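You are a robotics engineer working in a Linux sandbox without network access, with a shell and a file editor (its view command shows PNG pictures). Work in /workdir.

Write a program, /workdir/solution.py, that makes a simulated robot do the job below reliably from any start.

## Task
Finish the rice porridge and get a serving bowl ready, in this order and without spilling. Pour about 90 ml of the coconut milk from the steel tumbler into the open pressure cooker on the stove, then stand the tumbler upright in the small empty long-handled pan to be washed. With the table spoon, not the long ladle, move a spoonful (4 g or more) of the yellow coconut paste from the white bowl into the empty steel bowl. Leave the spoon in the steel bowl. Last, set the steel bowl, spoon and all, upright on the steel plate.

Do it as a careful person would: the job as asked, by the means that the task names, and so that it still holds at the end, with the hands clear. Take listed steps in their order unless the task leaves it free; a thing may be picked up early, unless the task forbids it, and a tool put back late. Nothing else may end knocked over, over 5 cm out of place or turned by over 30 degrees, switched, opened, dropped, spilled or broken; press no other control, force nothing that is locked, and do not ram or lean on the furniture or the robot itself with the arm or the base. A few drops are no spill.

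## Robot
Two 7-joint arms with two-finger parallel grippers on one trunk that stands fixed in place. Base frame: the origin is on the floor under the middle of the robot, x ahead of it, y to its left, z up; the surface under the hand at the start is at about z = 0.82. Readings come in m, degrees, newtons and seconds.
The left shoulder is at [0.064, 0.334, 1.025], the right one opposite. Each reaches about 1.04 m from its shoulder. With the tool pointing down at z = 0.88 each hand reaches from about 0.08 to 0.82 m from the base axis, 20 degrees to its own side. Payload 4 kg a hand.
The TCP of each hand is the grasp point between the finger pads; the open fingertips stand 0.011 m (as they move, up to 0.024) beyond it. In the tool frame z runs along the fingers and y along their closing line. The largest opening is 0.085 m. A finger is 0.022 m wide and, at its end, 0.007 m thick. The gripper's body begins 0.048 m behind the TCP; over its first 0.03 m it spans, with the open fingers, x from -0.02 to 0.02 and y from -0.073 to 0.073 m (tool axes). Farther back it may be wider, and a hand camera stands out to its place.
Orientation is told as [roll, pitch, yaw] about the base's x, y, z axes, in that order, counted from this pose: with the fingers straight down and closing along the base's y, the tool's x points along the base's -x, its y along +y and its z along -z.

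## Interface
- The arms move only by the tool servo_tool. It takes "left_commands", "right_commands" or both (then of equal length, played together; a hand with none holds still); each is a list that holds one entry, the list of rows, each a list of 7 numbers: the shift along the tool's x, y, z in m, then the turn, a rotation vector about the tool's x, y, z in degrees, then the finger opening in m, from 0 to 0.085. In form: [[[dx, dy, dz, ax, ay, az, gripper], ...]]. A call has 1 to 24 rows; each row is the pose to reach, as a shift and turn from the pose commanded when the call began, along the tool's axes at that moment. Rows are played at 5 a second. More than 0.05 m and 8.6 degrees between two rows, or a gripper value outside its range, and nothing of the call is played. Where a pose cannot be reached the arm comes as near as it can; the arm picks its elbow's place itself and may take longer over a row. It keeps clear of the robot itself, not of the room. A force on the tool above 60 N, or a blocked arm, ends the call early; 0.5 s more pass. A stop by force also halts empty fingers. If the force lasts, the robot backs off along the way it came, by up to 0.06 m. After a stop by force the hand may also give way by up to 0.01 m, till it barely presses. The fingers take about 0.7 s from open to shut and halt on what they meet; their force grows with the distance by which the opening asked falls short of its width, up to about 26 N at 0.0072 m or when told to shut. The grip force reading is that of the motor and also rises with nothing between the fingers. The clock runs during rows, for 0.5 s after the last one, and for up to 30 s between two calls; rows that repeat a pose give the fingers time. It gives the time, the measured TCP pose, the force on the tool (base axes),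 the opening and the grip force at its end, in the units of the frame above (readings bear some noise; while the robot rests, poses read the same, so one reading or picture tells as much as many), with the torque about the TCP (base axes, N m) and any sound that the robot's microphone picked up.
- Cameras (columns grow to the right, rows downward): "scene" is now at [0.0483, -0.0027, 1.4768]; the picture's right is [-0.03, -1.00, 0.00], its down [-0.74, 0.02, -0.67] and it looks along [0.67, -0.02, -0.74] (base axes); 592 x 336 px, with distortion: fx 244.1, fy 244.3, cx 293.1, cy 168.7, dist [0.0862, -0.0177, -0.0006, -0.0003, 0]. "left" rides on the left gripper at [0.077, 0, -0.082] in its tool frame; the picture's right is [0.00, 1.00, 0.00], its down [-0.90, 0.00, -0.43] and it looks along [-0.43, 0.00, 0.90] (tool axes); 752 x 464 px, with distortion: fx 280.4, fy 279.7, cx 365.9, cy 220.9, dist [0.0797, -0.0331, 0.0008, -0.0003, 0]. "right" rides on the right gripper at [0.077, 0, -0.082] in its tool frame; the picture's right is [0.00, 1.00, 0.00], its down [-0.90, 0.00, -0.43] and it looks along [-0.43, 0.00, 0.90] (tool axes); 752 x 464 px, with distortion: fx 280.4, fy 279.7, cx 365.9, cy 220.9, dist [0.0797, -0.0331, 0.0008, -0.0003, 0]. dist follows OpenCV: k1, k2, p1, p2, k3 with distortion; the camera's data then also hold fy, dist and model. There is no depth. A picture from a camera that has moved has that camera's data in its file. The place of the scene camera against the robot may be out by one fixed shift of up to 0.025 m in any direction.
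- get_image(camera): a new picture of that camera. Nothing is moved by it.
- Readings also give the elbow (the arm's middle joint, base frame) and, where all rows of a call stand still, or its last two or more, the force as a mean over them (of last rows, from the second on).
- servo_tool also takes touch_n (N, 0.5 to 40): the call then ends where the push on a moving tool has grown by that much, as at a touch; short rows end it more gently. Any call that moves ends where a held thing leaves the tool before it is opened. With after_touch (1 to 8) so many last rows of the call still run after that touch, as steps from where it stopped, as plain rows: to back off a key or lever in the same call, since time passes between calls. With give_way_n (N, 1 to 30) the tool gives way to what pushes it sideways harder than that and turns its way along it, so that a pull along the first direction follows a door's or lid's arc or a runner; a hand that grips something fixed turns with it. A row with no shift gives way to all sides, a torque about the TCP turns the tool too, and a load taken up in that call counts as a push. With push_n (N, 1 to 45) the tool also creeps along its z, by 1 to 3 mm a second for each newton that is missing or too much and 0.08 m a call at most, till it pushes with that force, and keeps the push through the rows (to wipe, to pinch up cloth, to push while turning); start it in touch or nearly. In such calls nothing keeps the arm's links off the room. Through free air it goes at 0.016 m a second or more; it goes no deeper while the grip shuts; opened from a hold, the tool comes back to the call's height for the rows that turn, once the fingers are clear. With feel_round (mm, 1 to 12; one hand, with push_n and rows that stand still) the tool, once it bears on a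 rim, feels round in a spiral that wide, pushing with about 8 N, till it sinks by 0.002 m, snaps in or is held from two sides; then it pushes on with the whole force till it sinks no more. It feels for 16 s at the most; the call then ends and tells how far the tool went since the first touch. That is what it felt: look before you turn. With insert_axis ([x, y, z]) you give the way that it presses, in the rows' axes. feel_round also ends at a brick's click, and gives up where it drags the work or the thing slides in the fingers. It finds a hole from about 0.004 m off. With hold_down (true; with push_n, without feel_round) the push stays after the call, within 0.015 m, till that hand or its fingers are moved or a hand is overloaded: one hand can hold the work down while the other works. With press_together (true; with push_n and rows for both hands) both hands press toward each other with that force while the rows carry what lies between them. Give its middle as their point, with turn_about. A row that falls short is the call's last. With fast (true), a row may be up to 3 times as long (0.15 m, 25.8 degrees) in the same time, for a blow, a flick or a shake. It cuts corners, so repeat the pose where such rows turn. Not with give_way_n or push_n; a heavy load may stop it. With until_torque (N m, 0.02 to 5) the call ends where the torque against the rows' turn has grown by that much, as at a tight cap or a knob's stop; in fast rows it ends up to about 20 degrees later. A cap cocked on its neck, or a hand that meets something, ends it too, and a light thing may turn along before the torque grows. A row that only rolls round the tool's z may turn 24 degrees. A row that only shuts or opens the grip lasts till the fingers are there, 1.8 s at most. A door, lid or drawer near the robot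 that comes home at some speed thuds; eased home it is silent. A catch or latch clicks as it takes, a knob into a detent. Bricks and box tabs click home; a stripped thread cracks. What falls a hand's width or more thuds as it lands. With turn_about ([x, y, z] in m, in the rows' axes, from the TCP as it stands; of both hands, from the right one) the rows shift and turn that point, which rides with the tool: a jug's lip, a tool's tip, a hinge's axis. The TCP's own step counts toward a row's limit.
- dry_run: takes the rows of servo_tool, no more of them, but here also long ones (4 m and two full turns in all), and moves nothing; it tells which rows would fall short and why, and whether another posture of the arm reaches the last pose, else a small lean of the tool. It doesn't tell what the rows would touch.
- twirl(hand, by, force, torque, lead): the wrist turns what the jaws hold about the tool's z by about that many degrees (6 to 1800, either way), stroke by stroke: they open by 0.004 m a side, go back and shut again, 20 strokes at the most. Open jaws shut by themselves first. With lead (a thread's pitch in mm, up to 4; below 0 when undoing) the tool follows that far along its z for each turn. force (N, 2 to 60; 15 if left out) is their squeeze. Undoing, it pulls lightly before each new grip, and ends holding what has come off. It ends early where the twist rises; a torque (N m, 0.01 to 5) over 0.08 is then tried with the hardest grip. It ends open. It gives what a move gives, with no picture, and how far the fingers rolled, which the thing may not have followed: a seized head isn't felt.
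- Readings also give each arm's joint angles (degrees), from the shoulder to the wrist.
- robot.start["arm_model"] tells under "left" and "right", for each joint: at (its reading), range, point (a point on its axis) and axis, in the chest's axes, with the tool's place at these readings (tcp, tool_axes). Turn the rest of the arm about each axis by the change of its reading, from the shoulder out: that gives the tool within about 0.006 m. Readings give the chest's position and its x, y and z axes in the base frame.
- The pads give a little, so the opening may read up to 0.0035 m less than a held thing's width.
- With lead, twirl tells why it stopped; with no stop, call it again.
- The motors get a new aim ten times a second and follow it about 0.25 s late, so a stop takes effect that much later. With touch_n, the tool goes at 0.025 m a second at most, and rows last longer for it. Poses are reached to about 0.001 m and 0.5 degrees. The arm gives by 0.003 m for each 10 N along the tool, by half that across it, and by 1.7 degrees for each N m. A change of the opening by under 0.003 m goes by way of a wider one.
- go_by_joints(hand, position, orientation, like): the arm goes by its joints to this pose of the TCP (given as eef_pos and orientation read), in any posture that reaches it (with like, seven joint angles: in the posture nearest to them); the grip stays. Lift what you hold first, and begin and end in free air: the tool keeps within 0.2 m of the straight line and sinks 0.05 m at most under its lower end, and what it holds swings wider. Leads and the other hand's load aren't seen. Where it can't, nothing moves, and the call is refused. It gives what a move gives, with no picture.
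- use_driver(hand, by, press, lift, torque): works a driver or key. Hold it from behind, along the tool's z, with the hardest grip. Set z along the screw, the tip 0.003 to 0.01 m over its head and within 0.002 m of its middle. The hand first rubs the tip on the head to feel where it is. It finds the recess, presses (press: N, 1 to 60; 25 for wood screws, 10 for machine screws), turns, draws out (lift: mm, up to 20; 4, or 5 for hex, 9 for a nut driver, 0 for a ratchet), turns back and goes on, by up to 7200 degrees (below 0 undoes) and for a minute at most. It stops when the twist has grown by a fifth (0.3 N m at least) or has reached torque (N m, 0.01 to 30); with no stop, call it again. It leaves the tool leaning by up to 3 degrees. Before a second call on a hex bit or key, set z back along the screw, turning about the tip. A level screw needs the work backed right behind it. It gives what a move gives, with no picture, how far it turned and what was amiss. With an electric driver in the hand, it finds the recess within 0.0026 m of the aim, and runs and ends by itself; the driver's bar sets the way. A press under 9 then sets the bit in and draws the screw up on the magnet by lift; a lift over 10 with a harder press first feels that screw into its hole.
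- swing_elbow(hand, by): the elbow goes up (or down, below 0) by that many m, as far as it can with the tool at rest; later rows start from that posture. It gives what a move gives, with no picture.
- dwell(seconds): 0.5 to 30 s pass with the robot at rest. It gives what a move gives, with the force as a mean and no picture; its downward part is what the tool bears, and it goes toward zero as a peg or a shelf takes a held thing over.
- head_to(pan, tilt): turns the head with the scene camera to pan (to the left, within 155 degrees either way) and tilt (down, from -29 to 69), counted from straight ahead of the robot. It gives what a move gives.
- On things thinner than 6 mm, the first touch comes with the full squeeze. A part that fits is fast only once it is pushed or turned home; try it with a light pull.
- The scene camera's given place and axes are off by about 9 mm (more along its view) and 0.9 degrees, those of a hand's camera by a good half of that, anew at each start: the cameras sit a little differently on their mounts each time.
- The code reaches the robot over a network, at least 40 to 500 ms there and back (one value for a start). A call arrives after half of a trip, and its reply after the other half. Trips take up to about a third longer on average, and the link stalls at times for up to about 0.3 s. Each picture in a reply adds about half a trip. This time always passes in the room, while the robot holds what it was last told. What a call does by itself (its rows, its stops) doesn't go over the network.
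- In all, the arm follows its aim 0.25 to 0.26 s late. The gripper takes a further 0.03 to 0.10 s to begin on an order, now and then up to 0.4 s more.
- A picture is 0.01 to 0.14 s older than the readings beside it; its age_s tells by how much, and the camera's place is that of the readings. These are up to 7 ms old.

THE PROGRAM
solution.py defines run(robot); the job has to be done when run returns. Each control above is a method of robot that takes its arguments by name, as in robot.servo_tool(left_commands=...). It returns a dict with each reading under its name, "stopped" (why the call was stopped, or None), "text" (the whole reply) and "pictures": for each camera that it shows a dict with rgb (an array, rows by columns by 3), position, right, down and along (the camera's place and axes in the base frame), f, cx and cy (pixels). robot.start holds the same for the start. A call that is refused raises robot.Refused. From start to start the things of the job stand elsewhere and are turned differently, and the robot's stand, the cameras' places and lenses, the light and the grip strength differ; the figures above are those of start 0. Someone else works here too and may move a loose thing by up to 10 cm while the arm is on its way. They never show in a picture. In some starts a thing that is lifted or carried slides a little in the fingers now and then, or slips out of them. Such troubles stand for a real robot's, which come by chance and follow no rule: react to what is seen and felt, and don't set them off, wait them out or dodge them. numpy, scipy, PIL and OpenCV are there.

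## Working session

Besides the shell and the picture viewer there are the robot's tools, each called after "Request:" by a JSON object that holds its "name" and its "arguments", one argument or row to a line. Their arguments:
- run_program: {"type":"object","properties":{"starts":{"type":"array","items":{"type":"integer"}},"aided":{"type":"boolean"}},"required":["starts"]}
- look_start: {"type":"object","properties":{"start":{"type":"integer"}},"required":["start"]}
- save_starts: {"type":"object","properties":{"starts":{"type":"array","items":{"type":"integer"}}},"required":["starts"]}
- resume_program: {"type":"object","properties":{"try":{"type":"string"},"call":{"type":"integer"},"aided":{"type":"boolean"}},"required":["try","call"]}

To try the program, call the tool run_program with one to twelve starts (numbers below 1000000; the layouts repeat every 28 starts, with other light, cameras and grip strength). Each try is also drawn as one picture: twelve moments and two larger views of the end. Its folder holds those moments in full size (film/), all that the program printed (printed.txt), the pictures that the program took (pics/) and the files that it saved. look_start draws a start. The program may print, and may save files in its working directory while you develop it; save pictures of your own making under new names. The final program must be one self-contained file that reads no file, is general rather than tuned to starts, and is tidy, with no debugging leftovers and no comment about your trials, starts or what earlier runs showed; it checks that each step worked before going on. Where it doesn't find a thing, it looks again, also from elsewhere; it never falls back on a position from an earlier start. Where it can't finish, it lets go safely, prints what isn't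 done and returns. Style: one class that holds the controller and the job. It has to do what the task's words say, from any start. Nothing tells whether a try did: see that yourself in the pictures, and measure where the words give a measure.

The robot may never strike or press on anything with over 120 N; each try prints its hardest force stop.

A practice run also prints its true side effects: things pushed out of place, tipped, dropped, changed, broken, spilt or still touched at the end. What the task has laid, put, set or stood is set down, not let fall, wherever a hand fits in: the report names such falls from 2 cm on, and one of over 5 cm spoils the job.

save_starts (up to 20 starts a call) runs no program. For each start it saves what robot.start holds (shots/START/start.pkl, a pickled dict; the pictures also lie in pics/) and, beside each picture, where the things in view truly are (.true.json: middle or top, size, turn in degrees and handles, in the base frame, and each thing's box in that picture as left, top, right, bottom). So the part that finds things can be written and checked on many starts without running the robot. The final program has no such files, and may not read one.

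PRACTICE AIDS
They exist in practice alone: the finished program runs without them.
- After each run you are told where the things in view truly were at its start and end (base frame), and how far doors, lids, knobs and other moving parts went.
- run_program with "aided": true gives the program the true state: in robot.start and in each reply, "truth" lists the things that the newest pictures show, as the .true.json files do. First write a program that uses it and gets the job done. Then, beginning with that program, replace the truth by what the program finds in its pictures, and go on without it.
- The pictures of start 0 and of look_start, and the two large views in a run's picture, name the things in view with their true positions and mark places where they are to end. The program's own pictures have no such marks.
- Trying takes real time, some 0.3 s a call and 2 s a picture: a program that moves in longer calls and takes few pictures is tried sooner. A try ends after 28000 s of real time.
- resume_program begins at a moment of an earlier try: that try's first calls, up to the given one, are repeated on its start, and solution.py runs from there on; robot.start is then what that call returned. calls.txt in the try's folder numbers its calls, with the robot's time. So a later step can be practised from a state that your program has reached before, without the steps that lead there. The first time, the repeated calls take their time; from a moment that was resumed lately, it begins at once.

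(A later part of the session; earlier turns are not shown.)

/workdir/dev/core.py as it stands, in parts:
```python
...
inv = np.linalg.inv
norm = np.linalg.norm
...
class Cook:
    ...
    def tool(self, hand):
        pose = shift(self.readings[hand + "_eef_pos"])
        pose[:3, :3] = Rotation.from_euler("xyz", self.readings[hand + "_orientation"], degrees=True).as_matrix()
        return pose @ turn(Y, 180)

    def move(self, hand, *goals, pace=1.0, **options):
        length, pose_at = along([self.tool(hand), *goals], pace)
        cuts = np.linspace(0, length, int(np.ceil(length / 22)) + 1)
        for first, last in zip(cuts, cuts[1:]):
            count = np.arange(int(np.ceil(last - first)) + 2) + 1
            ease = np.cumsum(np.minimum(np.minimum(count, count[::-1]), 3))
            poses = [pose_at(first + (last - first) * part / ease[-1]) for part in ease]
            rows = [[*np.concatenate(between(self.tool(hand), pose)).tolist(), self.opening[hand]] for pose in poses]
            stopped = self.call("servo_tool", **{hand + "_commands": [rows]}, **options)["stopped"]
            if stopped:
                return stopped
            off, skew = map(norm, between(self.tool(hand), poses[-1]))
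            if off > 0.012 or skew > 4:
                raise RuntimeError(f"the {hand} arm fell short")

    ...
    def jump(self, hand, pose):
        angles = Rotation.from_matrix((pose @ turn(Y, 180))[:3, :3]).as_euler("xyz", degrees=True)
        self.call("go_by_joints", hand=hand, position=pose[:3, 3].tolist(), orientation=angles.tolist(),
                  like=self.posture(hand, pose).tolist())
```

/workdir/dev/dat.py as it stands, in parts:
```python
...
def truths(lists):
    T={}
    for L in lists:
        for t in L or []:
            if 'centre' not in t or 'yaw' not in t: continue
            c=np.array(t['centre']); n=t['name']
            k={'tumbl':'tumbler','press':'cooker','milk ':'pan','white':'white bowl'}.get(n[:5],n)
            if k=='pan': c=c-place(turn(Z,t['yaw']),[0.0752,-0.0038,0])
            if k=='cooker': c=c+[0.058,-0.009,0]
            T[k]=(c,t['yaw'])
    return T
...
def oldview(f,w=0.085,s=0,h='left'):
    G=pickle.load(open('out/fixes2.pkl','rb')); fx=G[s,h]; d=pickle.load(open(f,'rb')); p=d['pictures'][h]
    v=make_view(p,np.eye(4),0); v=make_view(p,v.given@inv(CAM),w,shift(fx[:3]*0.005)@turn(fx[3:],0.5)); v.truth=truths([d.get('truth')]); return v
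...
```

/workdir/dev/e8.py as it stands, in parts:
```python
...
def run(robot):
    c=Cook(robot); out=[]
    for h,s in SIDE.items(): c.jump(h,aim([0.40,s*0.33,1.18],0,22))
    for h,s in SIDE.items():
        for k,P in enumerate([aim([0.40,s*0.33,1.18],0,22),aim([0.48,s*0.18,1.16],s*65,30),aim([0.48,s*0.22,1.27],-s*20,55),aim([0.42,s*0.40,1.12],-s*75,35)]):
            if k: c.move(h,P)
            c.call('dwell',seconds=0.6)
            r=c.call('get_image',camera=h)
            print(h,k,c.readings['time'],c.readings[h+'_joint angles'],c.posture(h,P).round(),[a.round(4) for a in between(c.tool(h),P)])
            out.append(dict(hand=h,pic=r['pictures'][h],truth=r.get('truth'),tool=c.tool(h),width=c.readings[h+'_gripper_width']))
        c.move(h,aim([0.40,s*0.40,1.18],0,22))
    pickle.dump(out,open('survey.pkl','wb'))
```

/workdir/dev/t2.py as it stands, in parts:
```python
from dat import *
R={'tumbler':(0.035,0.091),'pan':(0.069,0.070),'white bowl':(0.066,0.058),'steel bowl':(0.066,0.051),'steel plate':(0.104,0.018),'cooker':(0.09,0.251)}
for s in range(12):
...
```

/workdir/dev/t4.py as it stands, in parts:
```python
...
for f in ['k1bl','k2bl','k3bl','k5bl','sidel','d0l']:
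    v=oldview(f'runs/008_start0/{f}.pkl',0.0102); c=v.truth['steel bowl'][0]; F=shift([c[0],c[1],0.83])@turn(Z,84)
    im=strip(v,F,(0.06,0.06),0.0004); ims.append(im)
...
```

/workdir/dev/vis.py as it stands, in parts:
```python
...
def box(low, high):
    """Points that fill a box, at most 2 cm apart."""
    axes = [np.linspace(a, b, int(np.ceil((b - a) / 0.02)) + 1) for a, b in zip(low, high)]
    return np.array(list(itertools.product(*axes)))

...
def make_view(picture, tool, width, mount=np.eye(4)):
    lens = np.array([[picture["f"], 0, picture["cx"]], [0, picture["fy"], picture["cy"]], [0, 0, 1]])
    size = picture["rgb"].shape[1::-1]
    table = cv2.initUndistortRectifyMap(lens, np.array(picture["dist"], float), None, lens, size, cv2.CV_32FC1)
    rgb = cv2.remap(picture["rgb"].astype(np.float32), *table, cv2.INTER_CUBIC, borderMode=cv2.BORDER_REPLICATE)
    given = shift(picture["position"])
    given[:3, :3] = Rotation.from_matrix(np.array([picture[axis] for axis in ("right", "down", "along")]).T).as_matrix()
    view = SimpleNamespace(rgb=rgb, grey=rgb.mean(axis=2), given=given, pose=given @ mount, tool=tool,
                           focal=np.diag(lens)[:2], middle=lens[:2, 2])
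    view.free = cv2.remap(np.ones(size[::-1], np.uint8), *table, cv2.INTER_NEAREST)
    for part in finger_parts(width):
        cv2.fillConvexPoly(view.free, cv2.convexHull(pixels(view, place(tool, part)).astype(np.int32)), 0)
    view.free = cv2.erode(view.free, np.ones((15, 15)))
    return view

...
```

View /workdir/out/a.png

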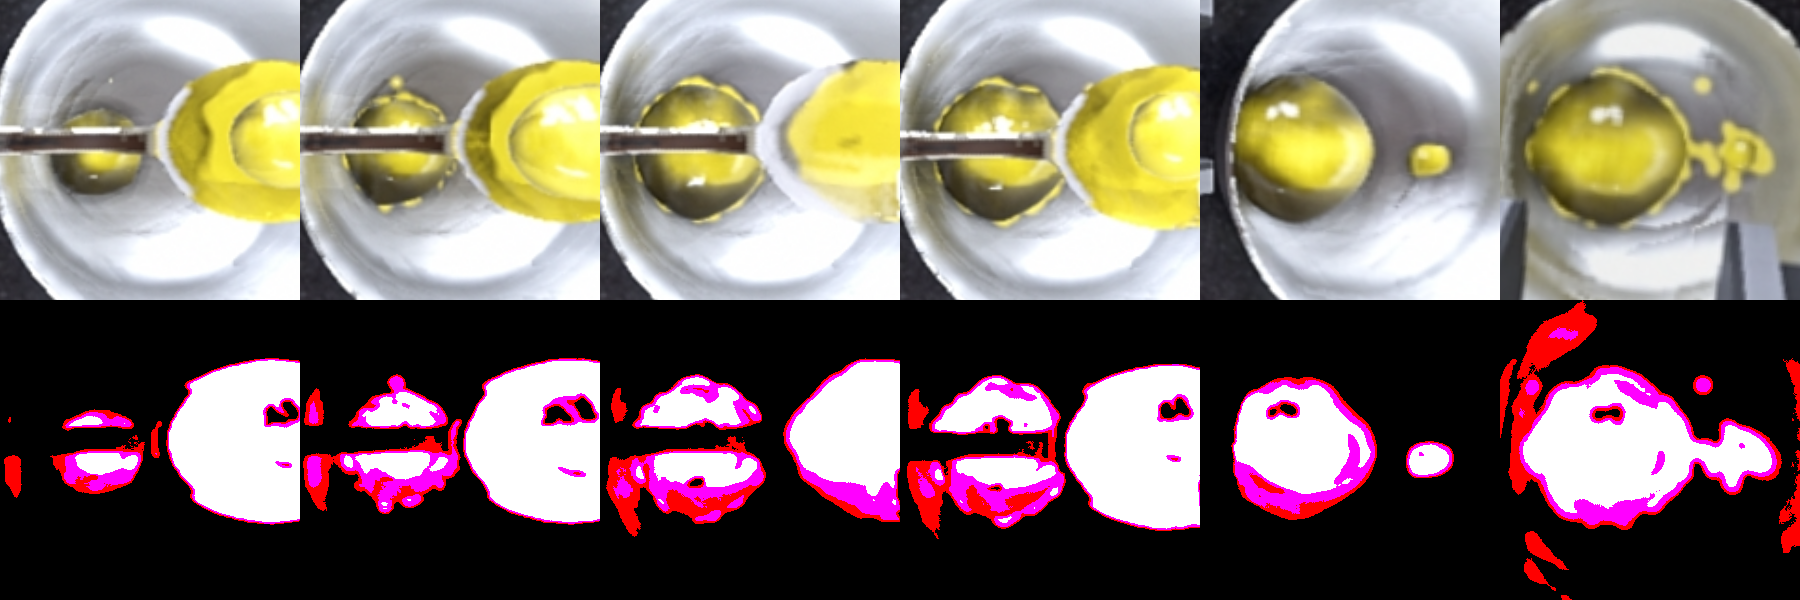

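```bash
cd /workdir && grep -h -m3 -i "stopped" runs/00[2-8]_start0/calls.txt runs/00[2-8]_start0/printed.txt | cut -c1-220 | head; grep -h -i "fall short\|reach" runs/00*/printed.txt | cut -c1-400 | head -5; cat > dev/sol.py <<'E'
"""Pours coconut milk into the cooker, then gets a serving bowl with coconut paste ready.

Lengths are in metres, angles in degrees. A pose is a 4 x 4 matrix. The pose of a thing has its
origin under the thing's middle, on the level that it stands on, and its z pointing up.
"""
import itertools
from types import SimpleNamespace

import cv2
import numpy as np
from numpy.linalg import inv, norm
from scipy.optimize import brentq, least_squares
from scipy.spatial.transform import Rotation

X, Y, Z = np.eye(3)


# ---------------------------------------------------------------- geometry

def shift(offset):
    pose = np.tile(np.eye(4), np.shape(offset)[:-1] + (1, 1))
    pose[..., :3, 3] = offset
    return pose


def turn(axis, degrees=1.0):
    rotation = np.multiply(axis, degrees)
    pose = shift(0 * rotation)
    pose[..., :3, :3] = Rotation.from_rotvec(rotation, degrees=True).as_matrix()
    return pose


def aim(point, heading, pitch):
    """A tool pose with the camera on top and the fingers raised from straight down toward the heading."""
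    return shift(point) @ turn(Z, heading) @ turn(Y, -pitch) @ turn(X, 180)


def place(pose, points):
    offset = pose[:, None, :3, 3] if pose.ndim == 3 else pose[:3, 3]
    return points @ np.swapaxes(pose[..., :3, :3], -1, -2) + offset


def bearing(direction):
    return np.degrees(np.arctan2(direction[1], direction[0]))


def between(a, b):
    """The shift and the rotation vector that lead from pose a to pose b, in the axes of a."""
    step = inv(a) @ b
    return step[:3, 3], Rotation.from_matrix(step[:3, :3]).as_rotvec(degrees=True)


def along(path, pace=1.0):
    """The length of a path in rows, and a function that gives the pose after any number of rows."""
    steps = [between(a, b) for a, b in zip(path, path[1:])]
    lengths = [max(norm(offset) / 0.045, norm(rotation) / 8, 1e-3) / pace for offset, rotation in steps]
    marks = np.r_[0, np.cumsum(lengths)]

    def pose_at(mark):
        k = min(np.searchsorted(marks, mark, side="right"), len(steps)) - 1
        part = (mark - marks[k]) / lengths[k]
        return path[k] @ shift(steps[k][0] * part) @ turn(steps[k][1], part)

    return marks[-1], pose_at


def circle(radius, height=0.0, count=120):
    angle = np.linspace(0, 2 * np.pi, count + 1)
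    return np.c_[radius * np.cos(angle), radius * np.sin(angle), 0 * angle + height]


def spaced(corners, count):
    """Evenly spaced points along a line through the corners."""
    corners = np.asarray(corners)
    marks = np.r_[0, np.cumsum(norm(np.diff(corners, axis=0), axis=1))]
    return np.transpose([np.interp(np.linspace(0, marks[-1], count), marks, values) for values in corners.T])


def box(low, high):
    """Points that fill a box, at most 2 cm apart."""
    axes = [np.linspace(a, b, int(np.ceil((b - a) / 0.02)) + 1) for a, b in zip(low, high)]
    return np.array(list(itertools.product(*axes)))


def capsule_distance(points, start, end, radius, low, top):
    """Distance from a body that lies within a radius of a level line, between two heights."""
    line, flat = (end - start)[:2], points[..., :2] - start[:2]
    part = np.clip(flat @ line / (line @ line + 1e-9), 0, 1)
    aside = norm(flat - part[..., None] * line, axis=-1) - radius
    over = np.maximum(points[..., 2] - top, low - points[..., 2])
    return np.where((aside > 0) & (over > 0), np.hypot(aside, over), np.maximum(aside, over))


# ---------------------------------------------------------------- the robot's shape

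SIDE = {"left": 1, "right": -1}
UPPER_ARM, FOREARM, WRIST = 0.421, 0.314, 0.309
HAND_BODY = np.vstack([box([-0.058, -0.03, -0.122], [-0.03, 0.03, -0.085]),
                       box([0.02, -0.025, -0.12], [0.1, 0.025, -0.08]),
                       box([0.04, -0.045, -0.19], [0.09, 0.045, -0.15]),
                       *(circle(0.045, -back, 12) for back in np.arange(0.1, 0.34, 0.03))])


def finger_parts(width):
    """Pads, links, knuckles and palm as sets of points in the tool's frame."""
    half, tip = width / 2, 0.024 - 0.013 * (width / 0.085) ** 2
    pad = box([-0.011, half, tip - 0.038], [0.011, half + 0.01, tip])
    link = box([-0.014, half, tip - 0.062], [0.014, half + 0.02, tip - 0.038])
    knuckle = np.vstack([box([-0.02, half, tip - 0.06], [0.02, half + 0.03, tip - 0.055]),
                         box([-0.02, 0, -0.08], [0.02, 0.06, -0.075])])
    palm = box([-0.02, -0.04, -0.08], [0.02, 0.04, -0.048])
    return [part * [1, side, 1] for part in (pad, link, knuckle) for side in (1, -1)] + [palm]


def posture(hand, pose):
    """Joint angles that reach a tool pose with the elbow up, and the wrist's distance from the shoulder."""
    side = SIDE[hand]
    wrist = place(pose, -WRIST * Z) - [0.06, 0.335 * side, 1.025]
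    far = norm(wrist)
    rise, lift, bend, nod = np.degrees(np.arccos(np.clip([
        wrist[2] / far, (UPPER_ARM**2 + far**2 - FOREARM**2) / (2 * UPPER_ARM * far),
        (far**2 - UPPER_ARM**2 - FOREARM**2) / (2 * UPPER_ARM * FOREARM), 1], -1, 1)))
    rest = inv(turn(Z, bearing(wrist)) @ turn(Y, rise - lift + bend)) @ pose @ turn(Z, 180)
    sign = 1 if rest[0, 2] >= 0 else -1
    nod = sign * np.degrees(np.arccos(np.clip(rest[2, 2], -1, 1)))
    roll, twist = bearing(sign * rest[:2, 2]), bearing(sign * rest[2, :2] * [-1, 1])
    return np.array([-side * bearing(wrist), rise - lift, 0, bend, side * roll, nod, side * twist]), far


# ---------------------------------------------------------------- the things' shapes

RIMS = {  # radius of the rim and its height
    "white bowl": (0.066, 0.058), "steel bowl": (0.066, 0.051), "pan": (0.069, 0.070),
    "plate": (0.104, 0.018), "tumbler": (0.0358, 0.091), "cooker": (0.09, 0.251)}
HANDLES = {  # one edge of the handle, which lies along the thing's x
    "pan": spaced([[0.09, 0.011, 0.07], [0.19, 0.016, 0.09], [0.213, 0.01, 0.094]], 30),
    "cooker": spaced([[0.12, 0.019, 0.235], [0.27, 0.018, 0.235]], 30)}
SPOON_EDGE = np.array([
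    [-94, 0, 2], [-92, 4, 2], [-86, 6, 2], [-70, 6, 2.5], [-50, 5, 5], [-20, 4, 11], [0, 3.3, 13.5],
    [25, 3, 17], [34, 5, 14.5], [38, 11.5, 13.5], [45, 16.8, 13], [53, 19.6, 13], [62, 20.3, 12.5],
    [72, 18.7, 12.5], [81, 15.2, 12], [88, 10.8, 12], [93, 5.5, 12], [95, 0, 12]]) / 1000
SPOON = spaced(np.r_[SPOON_EDGE * [1, -1, 1], SPOON_EDGE[-2::-1]], 200)
SPOON_BOWL = SPOON[SPOON[:, 0] > 0.034]
SPOON_STEM = np.roll(SPOON[:-1], 100, axis=0)[np.roll(SPOON[:-1, 0], 100) <= 0.034]
OUTLINES = {**{name: circle(*rim) for name, rim in RIMS.items()}, "spoon": SPOON}
BODIES = {  # convex parts of the things that are carried
    "tumbler": [np.vstack([circle(0.027 + 0.1 * height, height, 16) for height in (0, 0.03, 0.06, 0.092)])],
    "steel bowl": [np.vstack([circle(0.04, 0, 16), circle(0.057, 0.02, 24), circle(0.066, 0.051, 24)])],
    "spoon": [SPOON_STEM[::6], np.vstack([SPOON_BOWL[::4], [0.063, 0, 0]])]}
TUMBLER_DEPTH = 0.089


def inner_radius(depth):
    """Of the tumbler, at a depth under its rim."""
    return 0.0337 - 0.083 * depth


def millilitres(depth=0.0, tilt=0.0):
    """What the tumbler holds up to a depth under its rim or, when it is tilted, up to its lip."""
    depths, thickness = np.linspace(depth, TUMBLER_DEPTH, 300, retstep=True)
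    radius = inner_radius(depths)
    dry = np.clip((inner_radius(0) - depths / np.tan(np.radians(tilt))) / radius, -1, 1) if tilt else -1
    return 1e6 * thickness * np.sum(radius**2 * (np.arccos(dry) - dry * np.sqrt(1 - dry**2)))


def spoon_at(ahead, height, slope):
    """The spoon with its tip so far ahead of a bowl's middle and so high over its foot, sloping tip down."""
    return shift([ahead, 0, height]) @ turn(Y, slope) @ shift([-0.094, 0, -0.013])


# ---------------------------------------------------------------- pictures

def pixels(view, points):
    local = place(inv(view.pose), points)
    return local[..., :2] / np.maximum(local[..., 2:], 1e-3) * np.diag(view.lens)[:2] + view.lens[:2, 2]


def on_level(view, spots, height):
    """Where the lines of sight through these pixels meet a level plane."""
    rays = np.c_[spots, np.ones(len(spots))] @ (view.pose[:3, :3] @ inv(view.lens)).T
    return view.pose[:3, 3] + rays * ((height - view.pose[2, 3]) / rays[:, 2:])


def make_view(picture, mount):
    """The picture without its distortion. Its mask `free` is 1 where it shows the room."""
    lens = np.array([[picture["f"], 0, picture["cx"]], [0, picture["fy"], picture["cy"]], [0, 0, 1]])
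    height, width = picture["rgb"].shape[:2]
    table = cv2.initUndistortRectifyMap(lens, np.array(picture["dist"], float), None, lens, (width, height), cv2.CV_32FC1)
    rgb = cv2.remap(picture["rgb"].astype(np.float32), *table, cv2.INTER_CUBIC, borderMode=cv2.BORDER_REPLICATE).clip(0, 255)
    given = shift(picture["position"])
    given[:3, :3] = Rotation.from_matrix(np.transpose([picture[axis] for axis in ("right", "down", "along")])).as_matrix()
    yellow = (rgb[..., :2].min(axis=2) - rgb[..., 2]) / (rgb.max(axis=2) + 20)
    free = cv2.erode(cv2.remap(np.ones((height, width), np.uint8), *table, cv2.INTER_NEAREST), np.ones((5, 5)))
    return SimpleNamespace(grey=rgb.mean(axis=2), yellow=yellow, free=free, lens=lens, given=given, pose=given @ mount)


def without(view, parts):
    """The view with these convex bodies masked out."""
    hidden = np.zeros_like(view.free)
    for part in parts:
        cv2.fillConvexPoly(hidden, cv2.convexHull(pixels(view, part).astype(np.int32)), 1)
    return SimpleNamespace(**{**vars(view), "free": view.free & (1 - cv2.dilate(hidden, np.ones((15, 15))))})


def from_above(view, image, corner, cell, size):
    """The image laid on the level plane through the corner: columns go along x, rows along y."""
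    plane = np.r_[np.c_[X * cell, Y * cell, corner], [Z]]
    warp = view.lens @ (inv(view.pose) @ plane)[:3]
    laid = cv2.warpPerspective(image, warp, size, flags=cv2.INTER_LINEAR | cv2.WARP_INVERSE_MAP)
    ahead = warp[2, 0] * np.arange(size[0]) + (warp[2, 1] * np.arange(size[1]) + warp[2, 2])[:, None] > 0
    return laid * ahead


def grain_matches(views, counter):
    """For each two views, the pixels at which both show the same patches of the counter."""
    corner, cell, size, half, reach = np.array([0.2, -0.85, counter]), 0.0015, (430, 1130), 16, 16
    wide = half + reach
    maps = []
    for view in views:
        shade = from_above(view, np.log(view.grey + 20), corner, cell, size)
        grain = np.tanh((cv2.GaussianBlur(shade, (0, 0), 1) - cv2.GaussianBlur(shade, (0, 0), 5)) / 0.08)
        maps.append((view, grain, cv2.erode(from_above(view, view.free, corner, cell, size), np.ones((2 * half + 1,) * 2))))
    pairs = []
    for (a, grain_a, free_a), (b, grain_b, free_b) in itertools.combinations(maps, 2):
        found = []
        for col, row in itertools.product(*(range(wide, length - wide, 24) for length in size)):
            if free_a[row, col] and free_b[row, col]:
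                fit = cv2.matchTemplate(grain_b[row - wide:row + wide + 1, col - wide:col + wide + 1],
                                        grain_a[row - half:row + half + 1, col - half:col + half + 1], cv2.TM_CCOEFF_NORMED)
                _, best, _, (x, y) = cv2.minMaxLoc(fit[1:-1, 1:-1])
                before, after = np.array([fit[y + 1, x], fit[y, x + 1]]), np.array([fit[y + 1, x + 2], fit[y + 2, x + 1]])
                bend = 2 * best - before - after
                if best > max(0.6, *before, *after) and bend.min() > 0.02:
                    off = np.array([x, y]) + 1 - reach + (after - before) / (2 * bend)
                    found.append([[col, row, 0], [col + off[0], row + off[1], 0]])
        if len(found) > 3:
            points = corner + np.array(found) * cell
            pairs.append((a, b, pixels(a, points[:, 0]), pixels(b, points[:, 1])))
    return pairs


def edge_map(views, corner, cell, size):
    """Summed over the views: the edges on a level plane, by their doubled angle, and how often it is seen."""
    total = np.zeros((size[1], size[0], 3), np.float32)
    for view in views:
        fine = from_above(view, np.log(view.grey + 20), corner - (X + Y) * cell / 3, cell / 3, (3 * size[0], 3 * size[1]))
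        dy, dx = np.gradient(cv2.GaussianBlur(cv2.resize(fine, size, interpolation=cv2.INTER_AREA), (0, 0), 0.7))
        free = from_above(view, view.free, corner, cell, size)
        weight = free / (dx**2 + dy**2 + 0.06**2)
        total += np.dstack([(dx**2 - dy**2) * weight, 2 * dx * dy * weight, free])
    return total


def match_map(edges, outline, cell):
    """For each cell of an edge map, how much of the outline is found around it, from 0 to 1."""
    half = int(abs(outline[:, :2]).max() / cell) + 3
    angle = np.radians(2 * bearing(np.diff(outline, axis=0).T))
    col, row = np.round((outline[1:] + outline[:-1])[:, :2].T / 2 / cell).astype(int) + half
    kernel = np.zeros((2 * half + 1, 2 * half + 1, 3), np.float32)
    np.add.at(kernel, (row, col), np.c_[-np.cos(angle), -np.sin(angle), 0 * angle + 1] / len(angle))
    kernel = cv2.GaussianBlur(kernel, (0, 0), 0.7)
    a, b, seen = (cv2.filter2D(edges[..., k], -1, kernel[..., k], borderType=cv2.BORDER_CONSTANT) for k in range(3))
    return np.maximum(a + b, 0) / np.maximum(seen + 0.1, 0.5 + 0.15 * edges[..., 2].max())


def rate(views, outlines, gap=1.0, brighter=1):
    """The contrast across each outline. Its inside is to be brighter (1), darker (-1) or either (0)."""
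    edge = seen = 0
    for view in views:
        spots = pixels(view, outlines).astype(np.float32)
        step = np.diff(spots, axis=1)
        middle, forward = spots[:, :-1] + step / 2, gap * step / (norm(step, axis=2, keepdims=True) + 1e-6)
        grey = cv2.GaussianBlur(view.grey, (0, 0), 0.6 * gap)
        rises = [cv2.remap(grey, middle + offset, None, cv2.INTER_LINEAR) - cv2.remap(grey, middle - offset, None, cv2.INTER_LINEAR)
                 for offset in (forward[..., ::-1] * np.float32([1, -1]), forward)]
        across, lengthwise = (rise / (abs(rise) + 20) for rise in rises)
        free = cv2.remap(view.free, middle, None, cv2.INTER_NEAREST)
        edge += np.mean(free * np.where(brighter, brighter * across, abs(across) - abs(lengthwise)), axis=1)
        seen += free.mean(axis=1)
    return edge / (seen + 0.1)


def settle(views, outline, pose, spans, brighter=1, pivot=(0, 0, 0)):
    """The pose that fits the outline best, and its rating. Spans limit the shift and the turn about the pivot."""
    count = min(41, int(2400 ** (1 / np.count_nonzero(spans))) // 2 * 2 + 1)
    grid = np.array(list(itertools.product(*[np.linspace(-1, 1, count) if span else [0] for span in spans])))
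    middle = np.zeros(6)
    for part, gap in ((1, 3), (0.4, 1.5), (0.15, 1)):
        tried = middle + part * grid
        poses = pose @ shift(pivot + (tried * spans)[:, :3]) @ turn((tried * spans)[:, 3:]) @ inv(shift(pivot))
        ratings = rate(views, place(poses, outline), gap, brighter)
        best = np.argmax(ratings - 0.02 * norm(tried, axis=1))
        middle = tried[best]
    return poses[best], ratings[best]


def yellow_share(views, rim):
    """How much of the opening within a rim looks yellow."""
    yellow = seen = 0
    for view in views:
        if rim[:, 2].max() < view.pose[2, 3] and (place(inv(view.pose), rim)[:, 2] > 0.02).all():
            inside = cv2.fillConvexPoly(np.zeros_like(view.free), pixels(view, rim).astype(np.int32), 1) & view.free
            yellow, seen = yellow + np.sum(inside & (view.yellow > 0.3)), seen + inside.sum()
    return yellow / (seen + 1)


# ---------------------------------------------------------------- the job

MILK_ML, PASTE_G = 90, 4
HAND = {"tumbler": "right", "spoon": "left", "steel bowl": "left"}
OPENING = {"tumbler": 0.085, "spoon": 0.024, "steel bowl": 0.03}
WIDTH = {"tumbler": (0.055, 0.073), "spoon": (0.004, 0.016), "steel bowl": (0.0015, 0.009)}
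HEADINGS = range(0, 360, 10)


class Cook:
    """Moves the arms, keeps track of where the things are, and does the job."""

    def __init__(self, robot):
        self.robot = robot
        self.readings = dict(robot.start)
        self.opening = {hand: 0.085 for hand in SIDE}
        self.mount = {hand: np.eye(4) for hand in SIDE}  # corrects the given pose of the hand's camera
        self.counter = 0.82
        self.places = {}  # poses of the things, as last seen or left
        self.held = {}  # poses in the tool's frame: the gripped thing, then what rides in it
        self.milk_at_first = None

    # ---- moving

    def call(self, control, **arguments):
        reply = getattr(self.robot, control)(**arguments)
        self.readings.update(reply)
        return reply

    def tool(self, hand):
        pose = shift(self.readings[hand + "_eef_pos"])
        pose[:3, :3] = Rotation.from_euler("xyz", self.readings[hand + "_orientation"], degrees=True).as_matrix()
        return pose @ turn(Y, 180)

    def load(self, hand):
        """The name of the thing that this hand grips, if any."""
        return next((name for name in self.held if HAND[name] == hand), None)

    def carrying(self, hand, poses):
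        """The tool poses that put the gripped thing at these poses. An empty hand stands for itself."""
        return np.array(poses) @ inv(self.held.get(self.load(hand), np.eye(4)))

    def rows(self, hand, poses):
        return {hand + "_commands": [[[*np.concatenate(between(self.tool(hand), pose)).tolist(), self.opening[hand]] for pose in poses]]}

    def fingers(self, hand, opening):
        self.opening[hand] = opening
        self.call("servo_tool", **{hand + "_commands": [[[0, 0, 0, 0, 0, 0, opening]]]})

    def move(self, hand, *goals, pace=1.0, **touch):
        """Goes through the goals, easing in and out. Tells whether a touch (touch_n) ended the move."""
        length, pose_at = along([self.tool(hand), *goals], pace)
        cuts = np.linspace(0, length, int(np.ceil(length / 22)) + 1)
        for first, last in zip(cuts, cuts[1:]):
            count = np.arange(int(np.ceil(last - first)) + 2) + 1
            ease = np.cumsum(np.minimum(np.minimum(count, count[::-1]), 3))
            poses = [pose_at(first + (last - first) * part / ease[-1]) for part in ease]
            stopped = self.call("servo_tool", **self.rows(hand, poses), **touch)["stopped"]
            self.check_grip(hand)
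            if stopped and touch and "as much as was asked" in self.readings["text"]:
                return True
            off, skew = map(norm, between(self.tool(hand), poses[-1]))
            if stopped or off > 0.012 or skew > 4:
                raise RuntimeError(f"the {hand} hand did not get there: {stopped or 'out of reach'}")
        return False

    def check_grip(self, hand):
        name = self.load(hand)
        if name and not WIDTH[name][0] < self.readings[hand + "_gripper_width"] < WIDTH[name][1]:
            for lost, grip in self.held.items():
                pose = self.tool(hand) @ grip
                self.places[lost] = shift([*pose[:2, 3], self.counter]) @ turn(Z, bearing(pose[:3, 0]))
            self.held = {}
            raise RuntimeError(f"the {name} is not in the fingers")

    def unwind(self, hand):
        """Brings an empty hand, high over the counter, into the posture that the plans count on."""
        pose = aim([0.44, 0.33 * SIDE[hand], 1.18], 0, 24)
        angles = Rotation.from_matrix((pose @ turn(Y, 180))[:3, :3]).as_euler("xyz", degrees=True)
        self.call("go_by_joints", hand=hand, position=pose[:3, 3].tolist(), orientation=angles.tolist(),
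                  like=posture(hand, pose)[0].tolist())

    # ---- planning

    def obstacles(self, ignore):
        for name, pose in self.places.items():
            middle, foot = pose[:3, 3], pose[2, 3]
            if name in self.held or name == ignore:
                continue
            if name == "spoon":
                tail, tip = place(pose, SPOON_EDGE[[0, -1]])
                yield tail, tip, 0.012, 0, max(tail[2], tip[2]) + 0.005
            elif name == "cooker":
                yield middle, middle, 0.105, 0, foot + 0.255
                yield middle, place(pose, 0.26 * X), 0.022, foot + 0.2, foot + 0.255
                yield middle - Y, middle + Y, 0.195, 0, foot + 0.11  # the stove, with its knobs
            else:
                yield middle, middle, RIMS[name][0], 0, foot + RIMS[name][1] + 0.002
        if "pan" in self.places:
            yield *place(self.places["pan"], np.outer([0.07, 0.2], X)), 0.017, 0, self.counter + 0.1

    def parts(self, hand):
        """Fingers and load as convex sets of points in the tool's frame."""
        load = [place(grip, part) for name, grip in self.held.items() if HAND[name] == hand for part in BODIES[name]]
        return finger_parts(self.readings[hand + "_gripper_width"]), load

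    def risk(self, hand, path, ignore=None):
        """Grows as a path comes near things or the arm's limits. It passes 1 about where it gets tight."""
        length, pose_at = along(path, 0.7)
        poses = np.array([pose_at(mark) for mark in np.linspace(0, length, int(length) + 2)])
        points = place(poses, np.vstack([HAND_BODY, *itertools.chain(*self.parts(hand))]))
        clearance = np.min([capsule_distance(points, *obstacle).min(axis=1) for obstacle in self.obstacles(ignore)], axis=0)
        joints, far = map(np.array, zip(*(posture(hand, pose) for pose in poses)))
        tight = np.maximum(0, [(0.035 - clearance) / 0.03, (far - 0.66) / 0.06, (0.32 - far) / 0.06,
                               (abs(joints[:, 5]) - 85) / 30, (abs(joints[:, 6]) - 60) / 120])
        return np.sum(tight**4) / 10 + np.max(tight**4)

    def route(self, hand, goal):
        """The way to a goal: straight if that is free, else drawn back, raised or turned the other way round."""
        start = self.tool(hand)
        ways = []
        for out, back, height, round_about in itertools.product((0, 0.12), (0, 0.12), (0, 0.98, 1.06, 1.2), (0, 180)):
            ends = [shift(-pull * X) @ pose for pull, pose in ((out, start), (back, goal))]
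            tops = [shift(max(0, height - pose[2, 3]) * Z) @ pose for pose in ends]
            offset, rotation = between(*tops)
            middle = tops[0] @ shift(offset / 2) @ turn(rotation / 2)
            middle[:3, :3] = (turn(Z, round_about) @ middle)[:3, :3]
            way = [ends[0], tops[0], middle, tops[1], ends[1], goal]
            ways.append((0.01 * along([start, *way])[0], way))
        least, best = np.inf, None
        for cost, way in sorted(ways, key=lambda entry: entry[0]):
            if cost < least and (total := cost + self.risk(hand, [start, *way])) < least:
                least, best = total, way
        return best

    def reaches(self, hand, path):
        length, pose_at = along([self.tool(hand), *path])
        reply = self.robot.dry_run(**self.rows(hand, [pose_at(mark) for mark in np.linspace(0, length, 25)[1:]]))
        return "fall short" not in reply["text"]

    def set_out(self, hand, name, plans, pace=1.0):
        """Picks the safest of the plans (paths in a thing's frame) that the arm can follow, and goes to its start."""
        paths = [self.carrying(hand, self.places[name] @ plan) for plan in plans]
        ignore = None if name == "cooker" else name
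        risks = [self.risk(hand, path, ignore) for path in paths]
        for k in np.argsort(risks)[:8]:
            way = self.route(hand, paths[k][0])
            if risks[k] < 8 and self.reaches(hand, [*way, *paths[k][1:]]):
                self.move(hand, *way, pace=pace)
                return np.array(plans[k])
        raise RuntimeError(f"there is no free way to the {name}")

    def approach(self, hand, name, plans, looks=1, pace=1.0):
        """Follows a plan through its first poses, looking at each whether the thing is still in its place.

        Returns the tool poses of the whole plan, fitted to what was last seen.
        """
        for _ in range(3):
            plan = self.set_out(hand, name, plans, pace)
            for k in range(looks):
                if k:
                    self.move(hand, self.carrying(hand, self.places[name] @ plan[k]), pace=pace)
                if not self.spot(name, [self.look(hand)], 0.015):
                    break
            else:
                return self.carrying(hand, self.places[name] @ plan)
            self.move(hand, shift(0.05 * Z) @ self.tool(hand), pace=pace)
            self.look_for(hand, name, pace)
        raise RuntimeError(f"the {name} is not where it was seen")

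    # ---- seeing

    def photo(self, hand):
        self.call("dwell", seconds=0.6)
        return make_view(self.call("get_image", camera=hand)["pictures"][hand], self.mount[hand])

    def look(self, hand):
        """A view of the room. The same picture shows how the gripped thing now sits in the fingers."""
        view = self.photo(hand)
        if self.load(hand):
            self.measure_grip(hand, view)
        return without(view, [place(self.tool(hand), part) for part in itertools.chain(*self.parts(hand))])

    def measure_grip(self, hand, view):
        self.check_grip(hand)
        name, tool = self.load(hand), self.tool(hand)
        spans = {"tumbler": [0.012, 0.003, 0.015, 0, 0, 0], "spoon": [0.015, 0.002, 0, 0, 15, 0],
                 "steel bowl": [0.012, 0.003, 0.012, 0, 15, 0]}[name]
        pose, rating = settle([view], OUTLINES[name], tool @ self.held[name], spans, self.polarity(name),
                              place(inv(self.held[name]), 0.012 * Z))
        if name == "tumbler":
            pose = self.measure_milk(view, pose)
        if rating > 0.2:
            slide = inv(tool) @ pose @ inv(self.held[name])
            self.held = {thing: slide @ grip for thing, grip in self.held.items()}

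    def measure_milk(self, view, pose):
        """Reads the milk's level by the size of its dark disc. Returns the tumbler's pose, leaning as the disc shows."""
        rim, eye = place(pose, RIMS["tumbler"][1] * Z), view.pose[:3, 3]
        start = shift(place(pose, 0.036 * Z)) @ turn(Z, bearing(pose[:3, 0]))
        disc, rating = settle([view], circle(0.03), start, [0.016, 0.004, 0.04, 0, 0, 0], brighter=-1)
        self.milk = None
        if rating < 0.3:
            return pose
        sight = disc[:3, 3] - eye
        scale = brentq(lambda scale: 0.03 * scale - inner_radius(norm(eye + scale * sight - rim)), 0.5, 1.5)
        axis = pose[:3, :3].T @ (rim - eye - scale * sight)
        self.milk = millilitres(norm(axis))
        top = shift(RIMS["tumbler"][1] * Z)
        return pose @ top @ turn(Y, bearing(axis[[2, 0]])) @ inv(top)

    @staticmethod
    def polarity(name):
        """Which side of a thing's outline is the brighter one. The spoon's handle mirrors light and dark."""
        return {"spoon": 1 * (SPOON[1:, 0] > 0.036), "cooker": -1}.get(name, 1)

    def spot(self, name, views, reach=None):
        """Finds a thing within reach of where it last was, or else anywhere. Notes its place and tells if it did."""
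        if reach:
            middle, reach = self.places[name][:3, 3], np.array([reach, reach])
        else:
            middle, reach = np.array([0.9 if name == "cooker" else 0.5, 0, self.counter]), np.array([0.28, 0.72])
        outline, cell = OUTLINES[name], 0.0025 if name == "spoon" else 0.002
        margin = int(abs(outline[:, :2]).max() / cell) + 3
        half = np.ceil(reach / cell).astype(int)
        size = tuple((2 * (half + margin) + 1).tolist())
        edges = edge_map(views, middle + [*-(half + margin) * cell, outline[:, 2].mean()], cell, size)
        yaws = np.arange(0, 360, 5) if name == "spoon" else [0]
        parts = [(SPOON_BOWL, 0.7), (SPOON_STEM, 0.3)] if name == "spoon" else [(spaced(outline, 400), 1)]
        scores = np.array([np.prod([match_map(edges, place(turn(Z, yaw), part), cell) ** weight for part, weight in parts], axis=0)
                           for yaw in yaws])[:, margin:-margin, margin:-margin]
        for _ in range(4):
            k, row, col = np.unravel_index(scores.argmax(), scores.shape)
            pose = shift(middle + [*([col, row] - half) * cell, 0]) @ turn(Z, yaws[k])
            self.seen = (name, scores.max(), pose)
            if scores.max() < 0.36:
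                break
            if self.could_be(name, pose, views):
                spans = [0.004, 0.004, 0, 0, 0, 5 * (name == "spoon")]
                pose = settle(views, outline, pose, spans, self.polarity(name))[0]
                self.places[name] = pose @ turn(Z, self.handle(name, pose, views, len(views) > 1)) if name in HANDLES else pose
                return True
            scores[:, max(0, row - 10):row + 11, max(0, col - 10):col + 11] = 0
        return False

    def could_be(self, name, pose, views):
        """The bowls and the pan have much the same rim. Only the white bowl is full of yellow."""
        alike = ("white bowl", "steel bowl", "pan")
        if name not in alike:
            return True
        taken = any(norm((self.places[other] - pose)[:2, 3]) < 0.04 for other in alike if other != name and other in self.places)
        return not taken and (yellow_share(views, place(pose, OUTLINES[name])) > 0.25) == (name == "white bowl")

    def handle(self, name, pose, views, afresh):
        """The bearing of a handle. Of the cooker's it only matters whether it sticks out toward the robot."""
        if not afresh:
            return bearing(self.places[name][:3, 0])
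        yaws = np.arange(90, 270) if name == "cooker" else np.arange(360)
        poses = pose @ turn(np.outer(yaws, Z))
        return yaws[np.minimum(*(rate(views, place(poses, HANDLES[name] * [1, side, 1]), 1.5, 0) for side in (1, -1))).argmax()]

    def look_for(self, hand, name, pace=1.0):
        """Looks for a thing that has moved, from two sides and then from farther off."""
        load = self.load(hand)
        level = self.carrying(hand, np.eye(4)) if load else aim([0, 0, 0], 0, 30)
        eye = level @ inv(self.tool(hand)) @ self.photo(hand).pose
        views = []
        for far, reach in ((0.3, 0.13), (0.42, 0.25)):
            stands = [shift(-place(eye, [aside, -0.3 * far, far])) @ (np.eye(4) if load else level) for aside in (-0.09, 0.09)]
            plan = self.set_out(hand, name, [turn(Z, heading) @ stands for heading in HEADINGS], pace)
            views.append(self.look(hand))
            self.move(hand, self.carrying(hand, self.places[name] @ plan[1]), pace=pace)
            views.append(self.look(hand))
            if self.spot(name, views, reach):
                return
        raise RuntimeError(f"the {name} is not to be seen")

    def calibrate(self, views):
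        """Fits the cameras' mounts and the counter's height, so that all views agree on the counter's grain."""
        def gaps(fix):
            for hand, part in zip(SIDE, (fix[:6], fix[6:12])):
                self.mount[hand] = shift(0.005 * part[:3]) @ turn(part[3:], 0.5)
                for view in views[hand]:
                    view.pose = view.given @ self.mount[hand]
            self.counter = 0.82 + 0.003 * fix[12]
            return np.concatenate([(on_level(a, spots_a, self.counter) - on_level(b, spots_b, self.counter))[:, :2].ravel()
                                   for a, b, spots_a, spots_b in pairs] + [0.0003 * fix])

        fix = np.zeros(13)
        for scales in ((0.003, 0.001), (0.0005,)):
            pairs = grain_matches(views["left"] + views["right"], self.counter)
            for scale in scales:
                fix = least_squares(gaps, fix, loss="cauchy", f_scale=scale).x
            agreeing = np.sum(abs(gaps(fix)) < 0.0007)
        if agreeing < 200:
            raise RuntimeError("the views of the counter do not agree")

    def paste_in_bowl(self, view):
        """The grams of paste in the steel bowl, by the footprint of its dome."""
        cell, half = 0.0005, 90
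        corner = place(self.places["steel bowl"], np.array([-half * cell, -half * cell, 0.01]))
        yellow = from_above(view, view.yellow * view.free, corner, cell, (2 * half, 2 * half)) > 0.18
        yellow = cv2.morphologyEx(yellow.astype(np.uint8), cv2.MORPH_OPEN, cv2.getStructuringElement(cv2.MORPH_ELLIPSE, (15, 15)))
        heaps = cv2.findContours(yellow, cv2.RETR_EXTERNAL, cv2.CHAIN_APPROX_SIMPLE)[0]
        radius = cell * np.sqrt(max((cv2.contourArea(heap) for heap in heaps), default=0) / np.pi)
        return 1.4e6 * radius**3

    # ---- picking up and setting down

    def grasps(self, name):
        """Plans to pick a thing up: two poses to look from, then the grasp."""
        if name == "spoon":
            grasp = aim([-0.04, 0, 0.026], 0, 36)
            return [[shift(height * Z) @ grasp for height in (0.15, 0.05, 0)]]
        if name == "tumbler":
            grasps = [aim([-0.003, 0, 0.063], 0, 53)]
        else:
            grasps = [shift([0, 0.0635 * side, 0.051]) @ turn(X, -17 * side) @ aim([0, 0, 0], 0, pitch)
                      for side in (1, -1) for pitch in (10, 30)]
        return [[turn(Z, heading) @ grasp @ shift(-back * Z) for back in (0.15, 0.07, 0)] for grasp in grasps for heading in HEADINGS]

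    def pick_up(self, name):
        hand = HAND[name]
        if name in self.held:
            return
        self.fingers(hand, OPENING[name])
        grasp = self.approach(hand, name, self.grasps(name), looks=2)[-1]
        if name == "spoon":
            self.move(hand, shift(0.012 * Z) @ grasp, pace=0.4)
            self.touch_down(hand, grasp, 2, "the counter")
            self.move(hand, shift(0.001 * Z) @ self.tool(hand))
        elif self.move(hand, grasp, pace=0.15, touch_n=3):
            raise RuntimeError(f"the fingers met something on their way to the {name}")
        self.fingers(hand, 0.0)
        tool, pose = self.tool(hand), self.places[name]
        grip = inv(tool) @ shift(pose[:3, 3]) @ turn(Z, bearing(tool[:3, 1]) + 90)
        riders = {"spoon": inv(tool) @ self.places["spoon"]} if name == "steel bowl" else {}
        self.held = {name: grip, **riders}
        self.check_grip(hand)
        self.move(hand, shift((0.04 if name == "tumbler" else 0.09) * Z) @ tool, pace=0.3)
        self.measure_grip(hand, self.photo(hand))

    def touch_down(self, hand, goal, newtons, what):
        """Lowers the tool until it bears, which has to be at about the height of the goal."""
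        touched = self.move(hand, shift(-0.012 * Z) @ goal, pace=0.08, touch_n=newtons)
        if not touched or self.tool(hand)[2, 3] > goal[2, 3] + 0.012:
            raise RuntimeError(f"{what} was not felt where it should be")

    def release(self, hand):
        """Opens the fingers just enough and draws them back along their own line."""
        name, tool = self.load(hand), self.tool(hand)
        self.places.update({thing: tool @ grip for thing, grip in self.held.items()})
        self.held = {}
        self.fingers(hand, min(OPENING[name], self.readings[hand + "_gripper_width"] + 0.014))
        self.move(hand, tool @ shift(-0.09 * Z), pace=0.3)

    def stand_on(self, name, base, floor, leeway):
        """Stands a thing on the middle of another one, whose floor is so high, and checks that it is there."""
        hand = HAND[name]
        self.pick_up(name)
        over = RIMS[base][1] + 0.03
        asides = [[-0.07, 0.08, 0], [-0.07, -0.08, 0]] if name == "tumbler" else [[-0.05, 0, 0.04]]
        plans = [turn(Z, heading) @ shift(np.array([np.add(aside, [0, 0, over + 0.02]), over * Z, floor * Z]))
                 for aside in asides for heading in HEADINGS]
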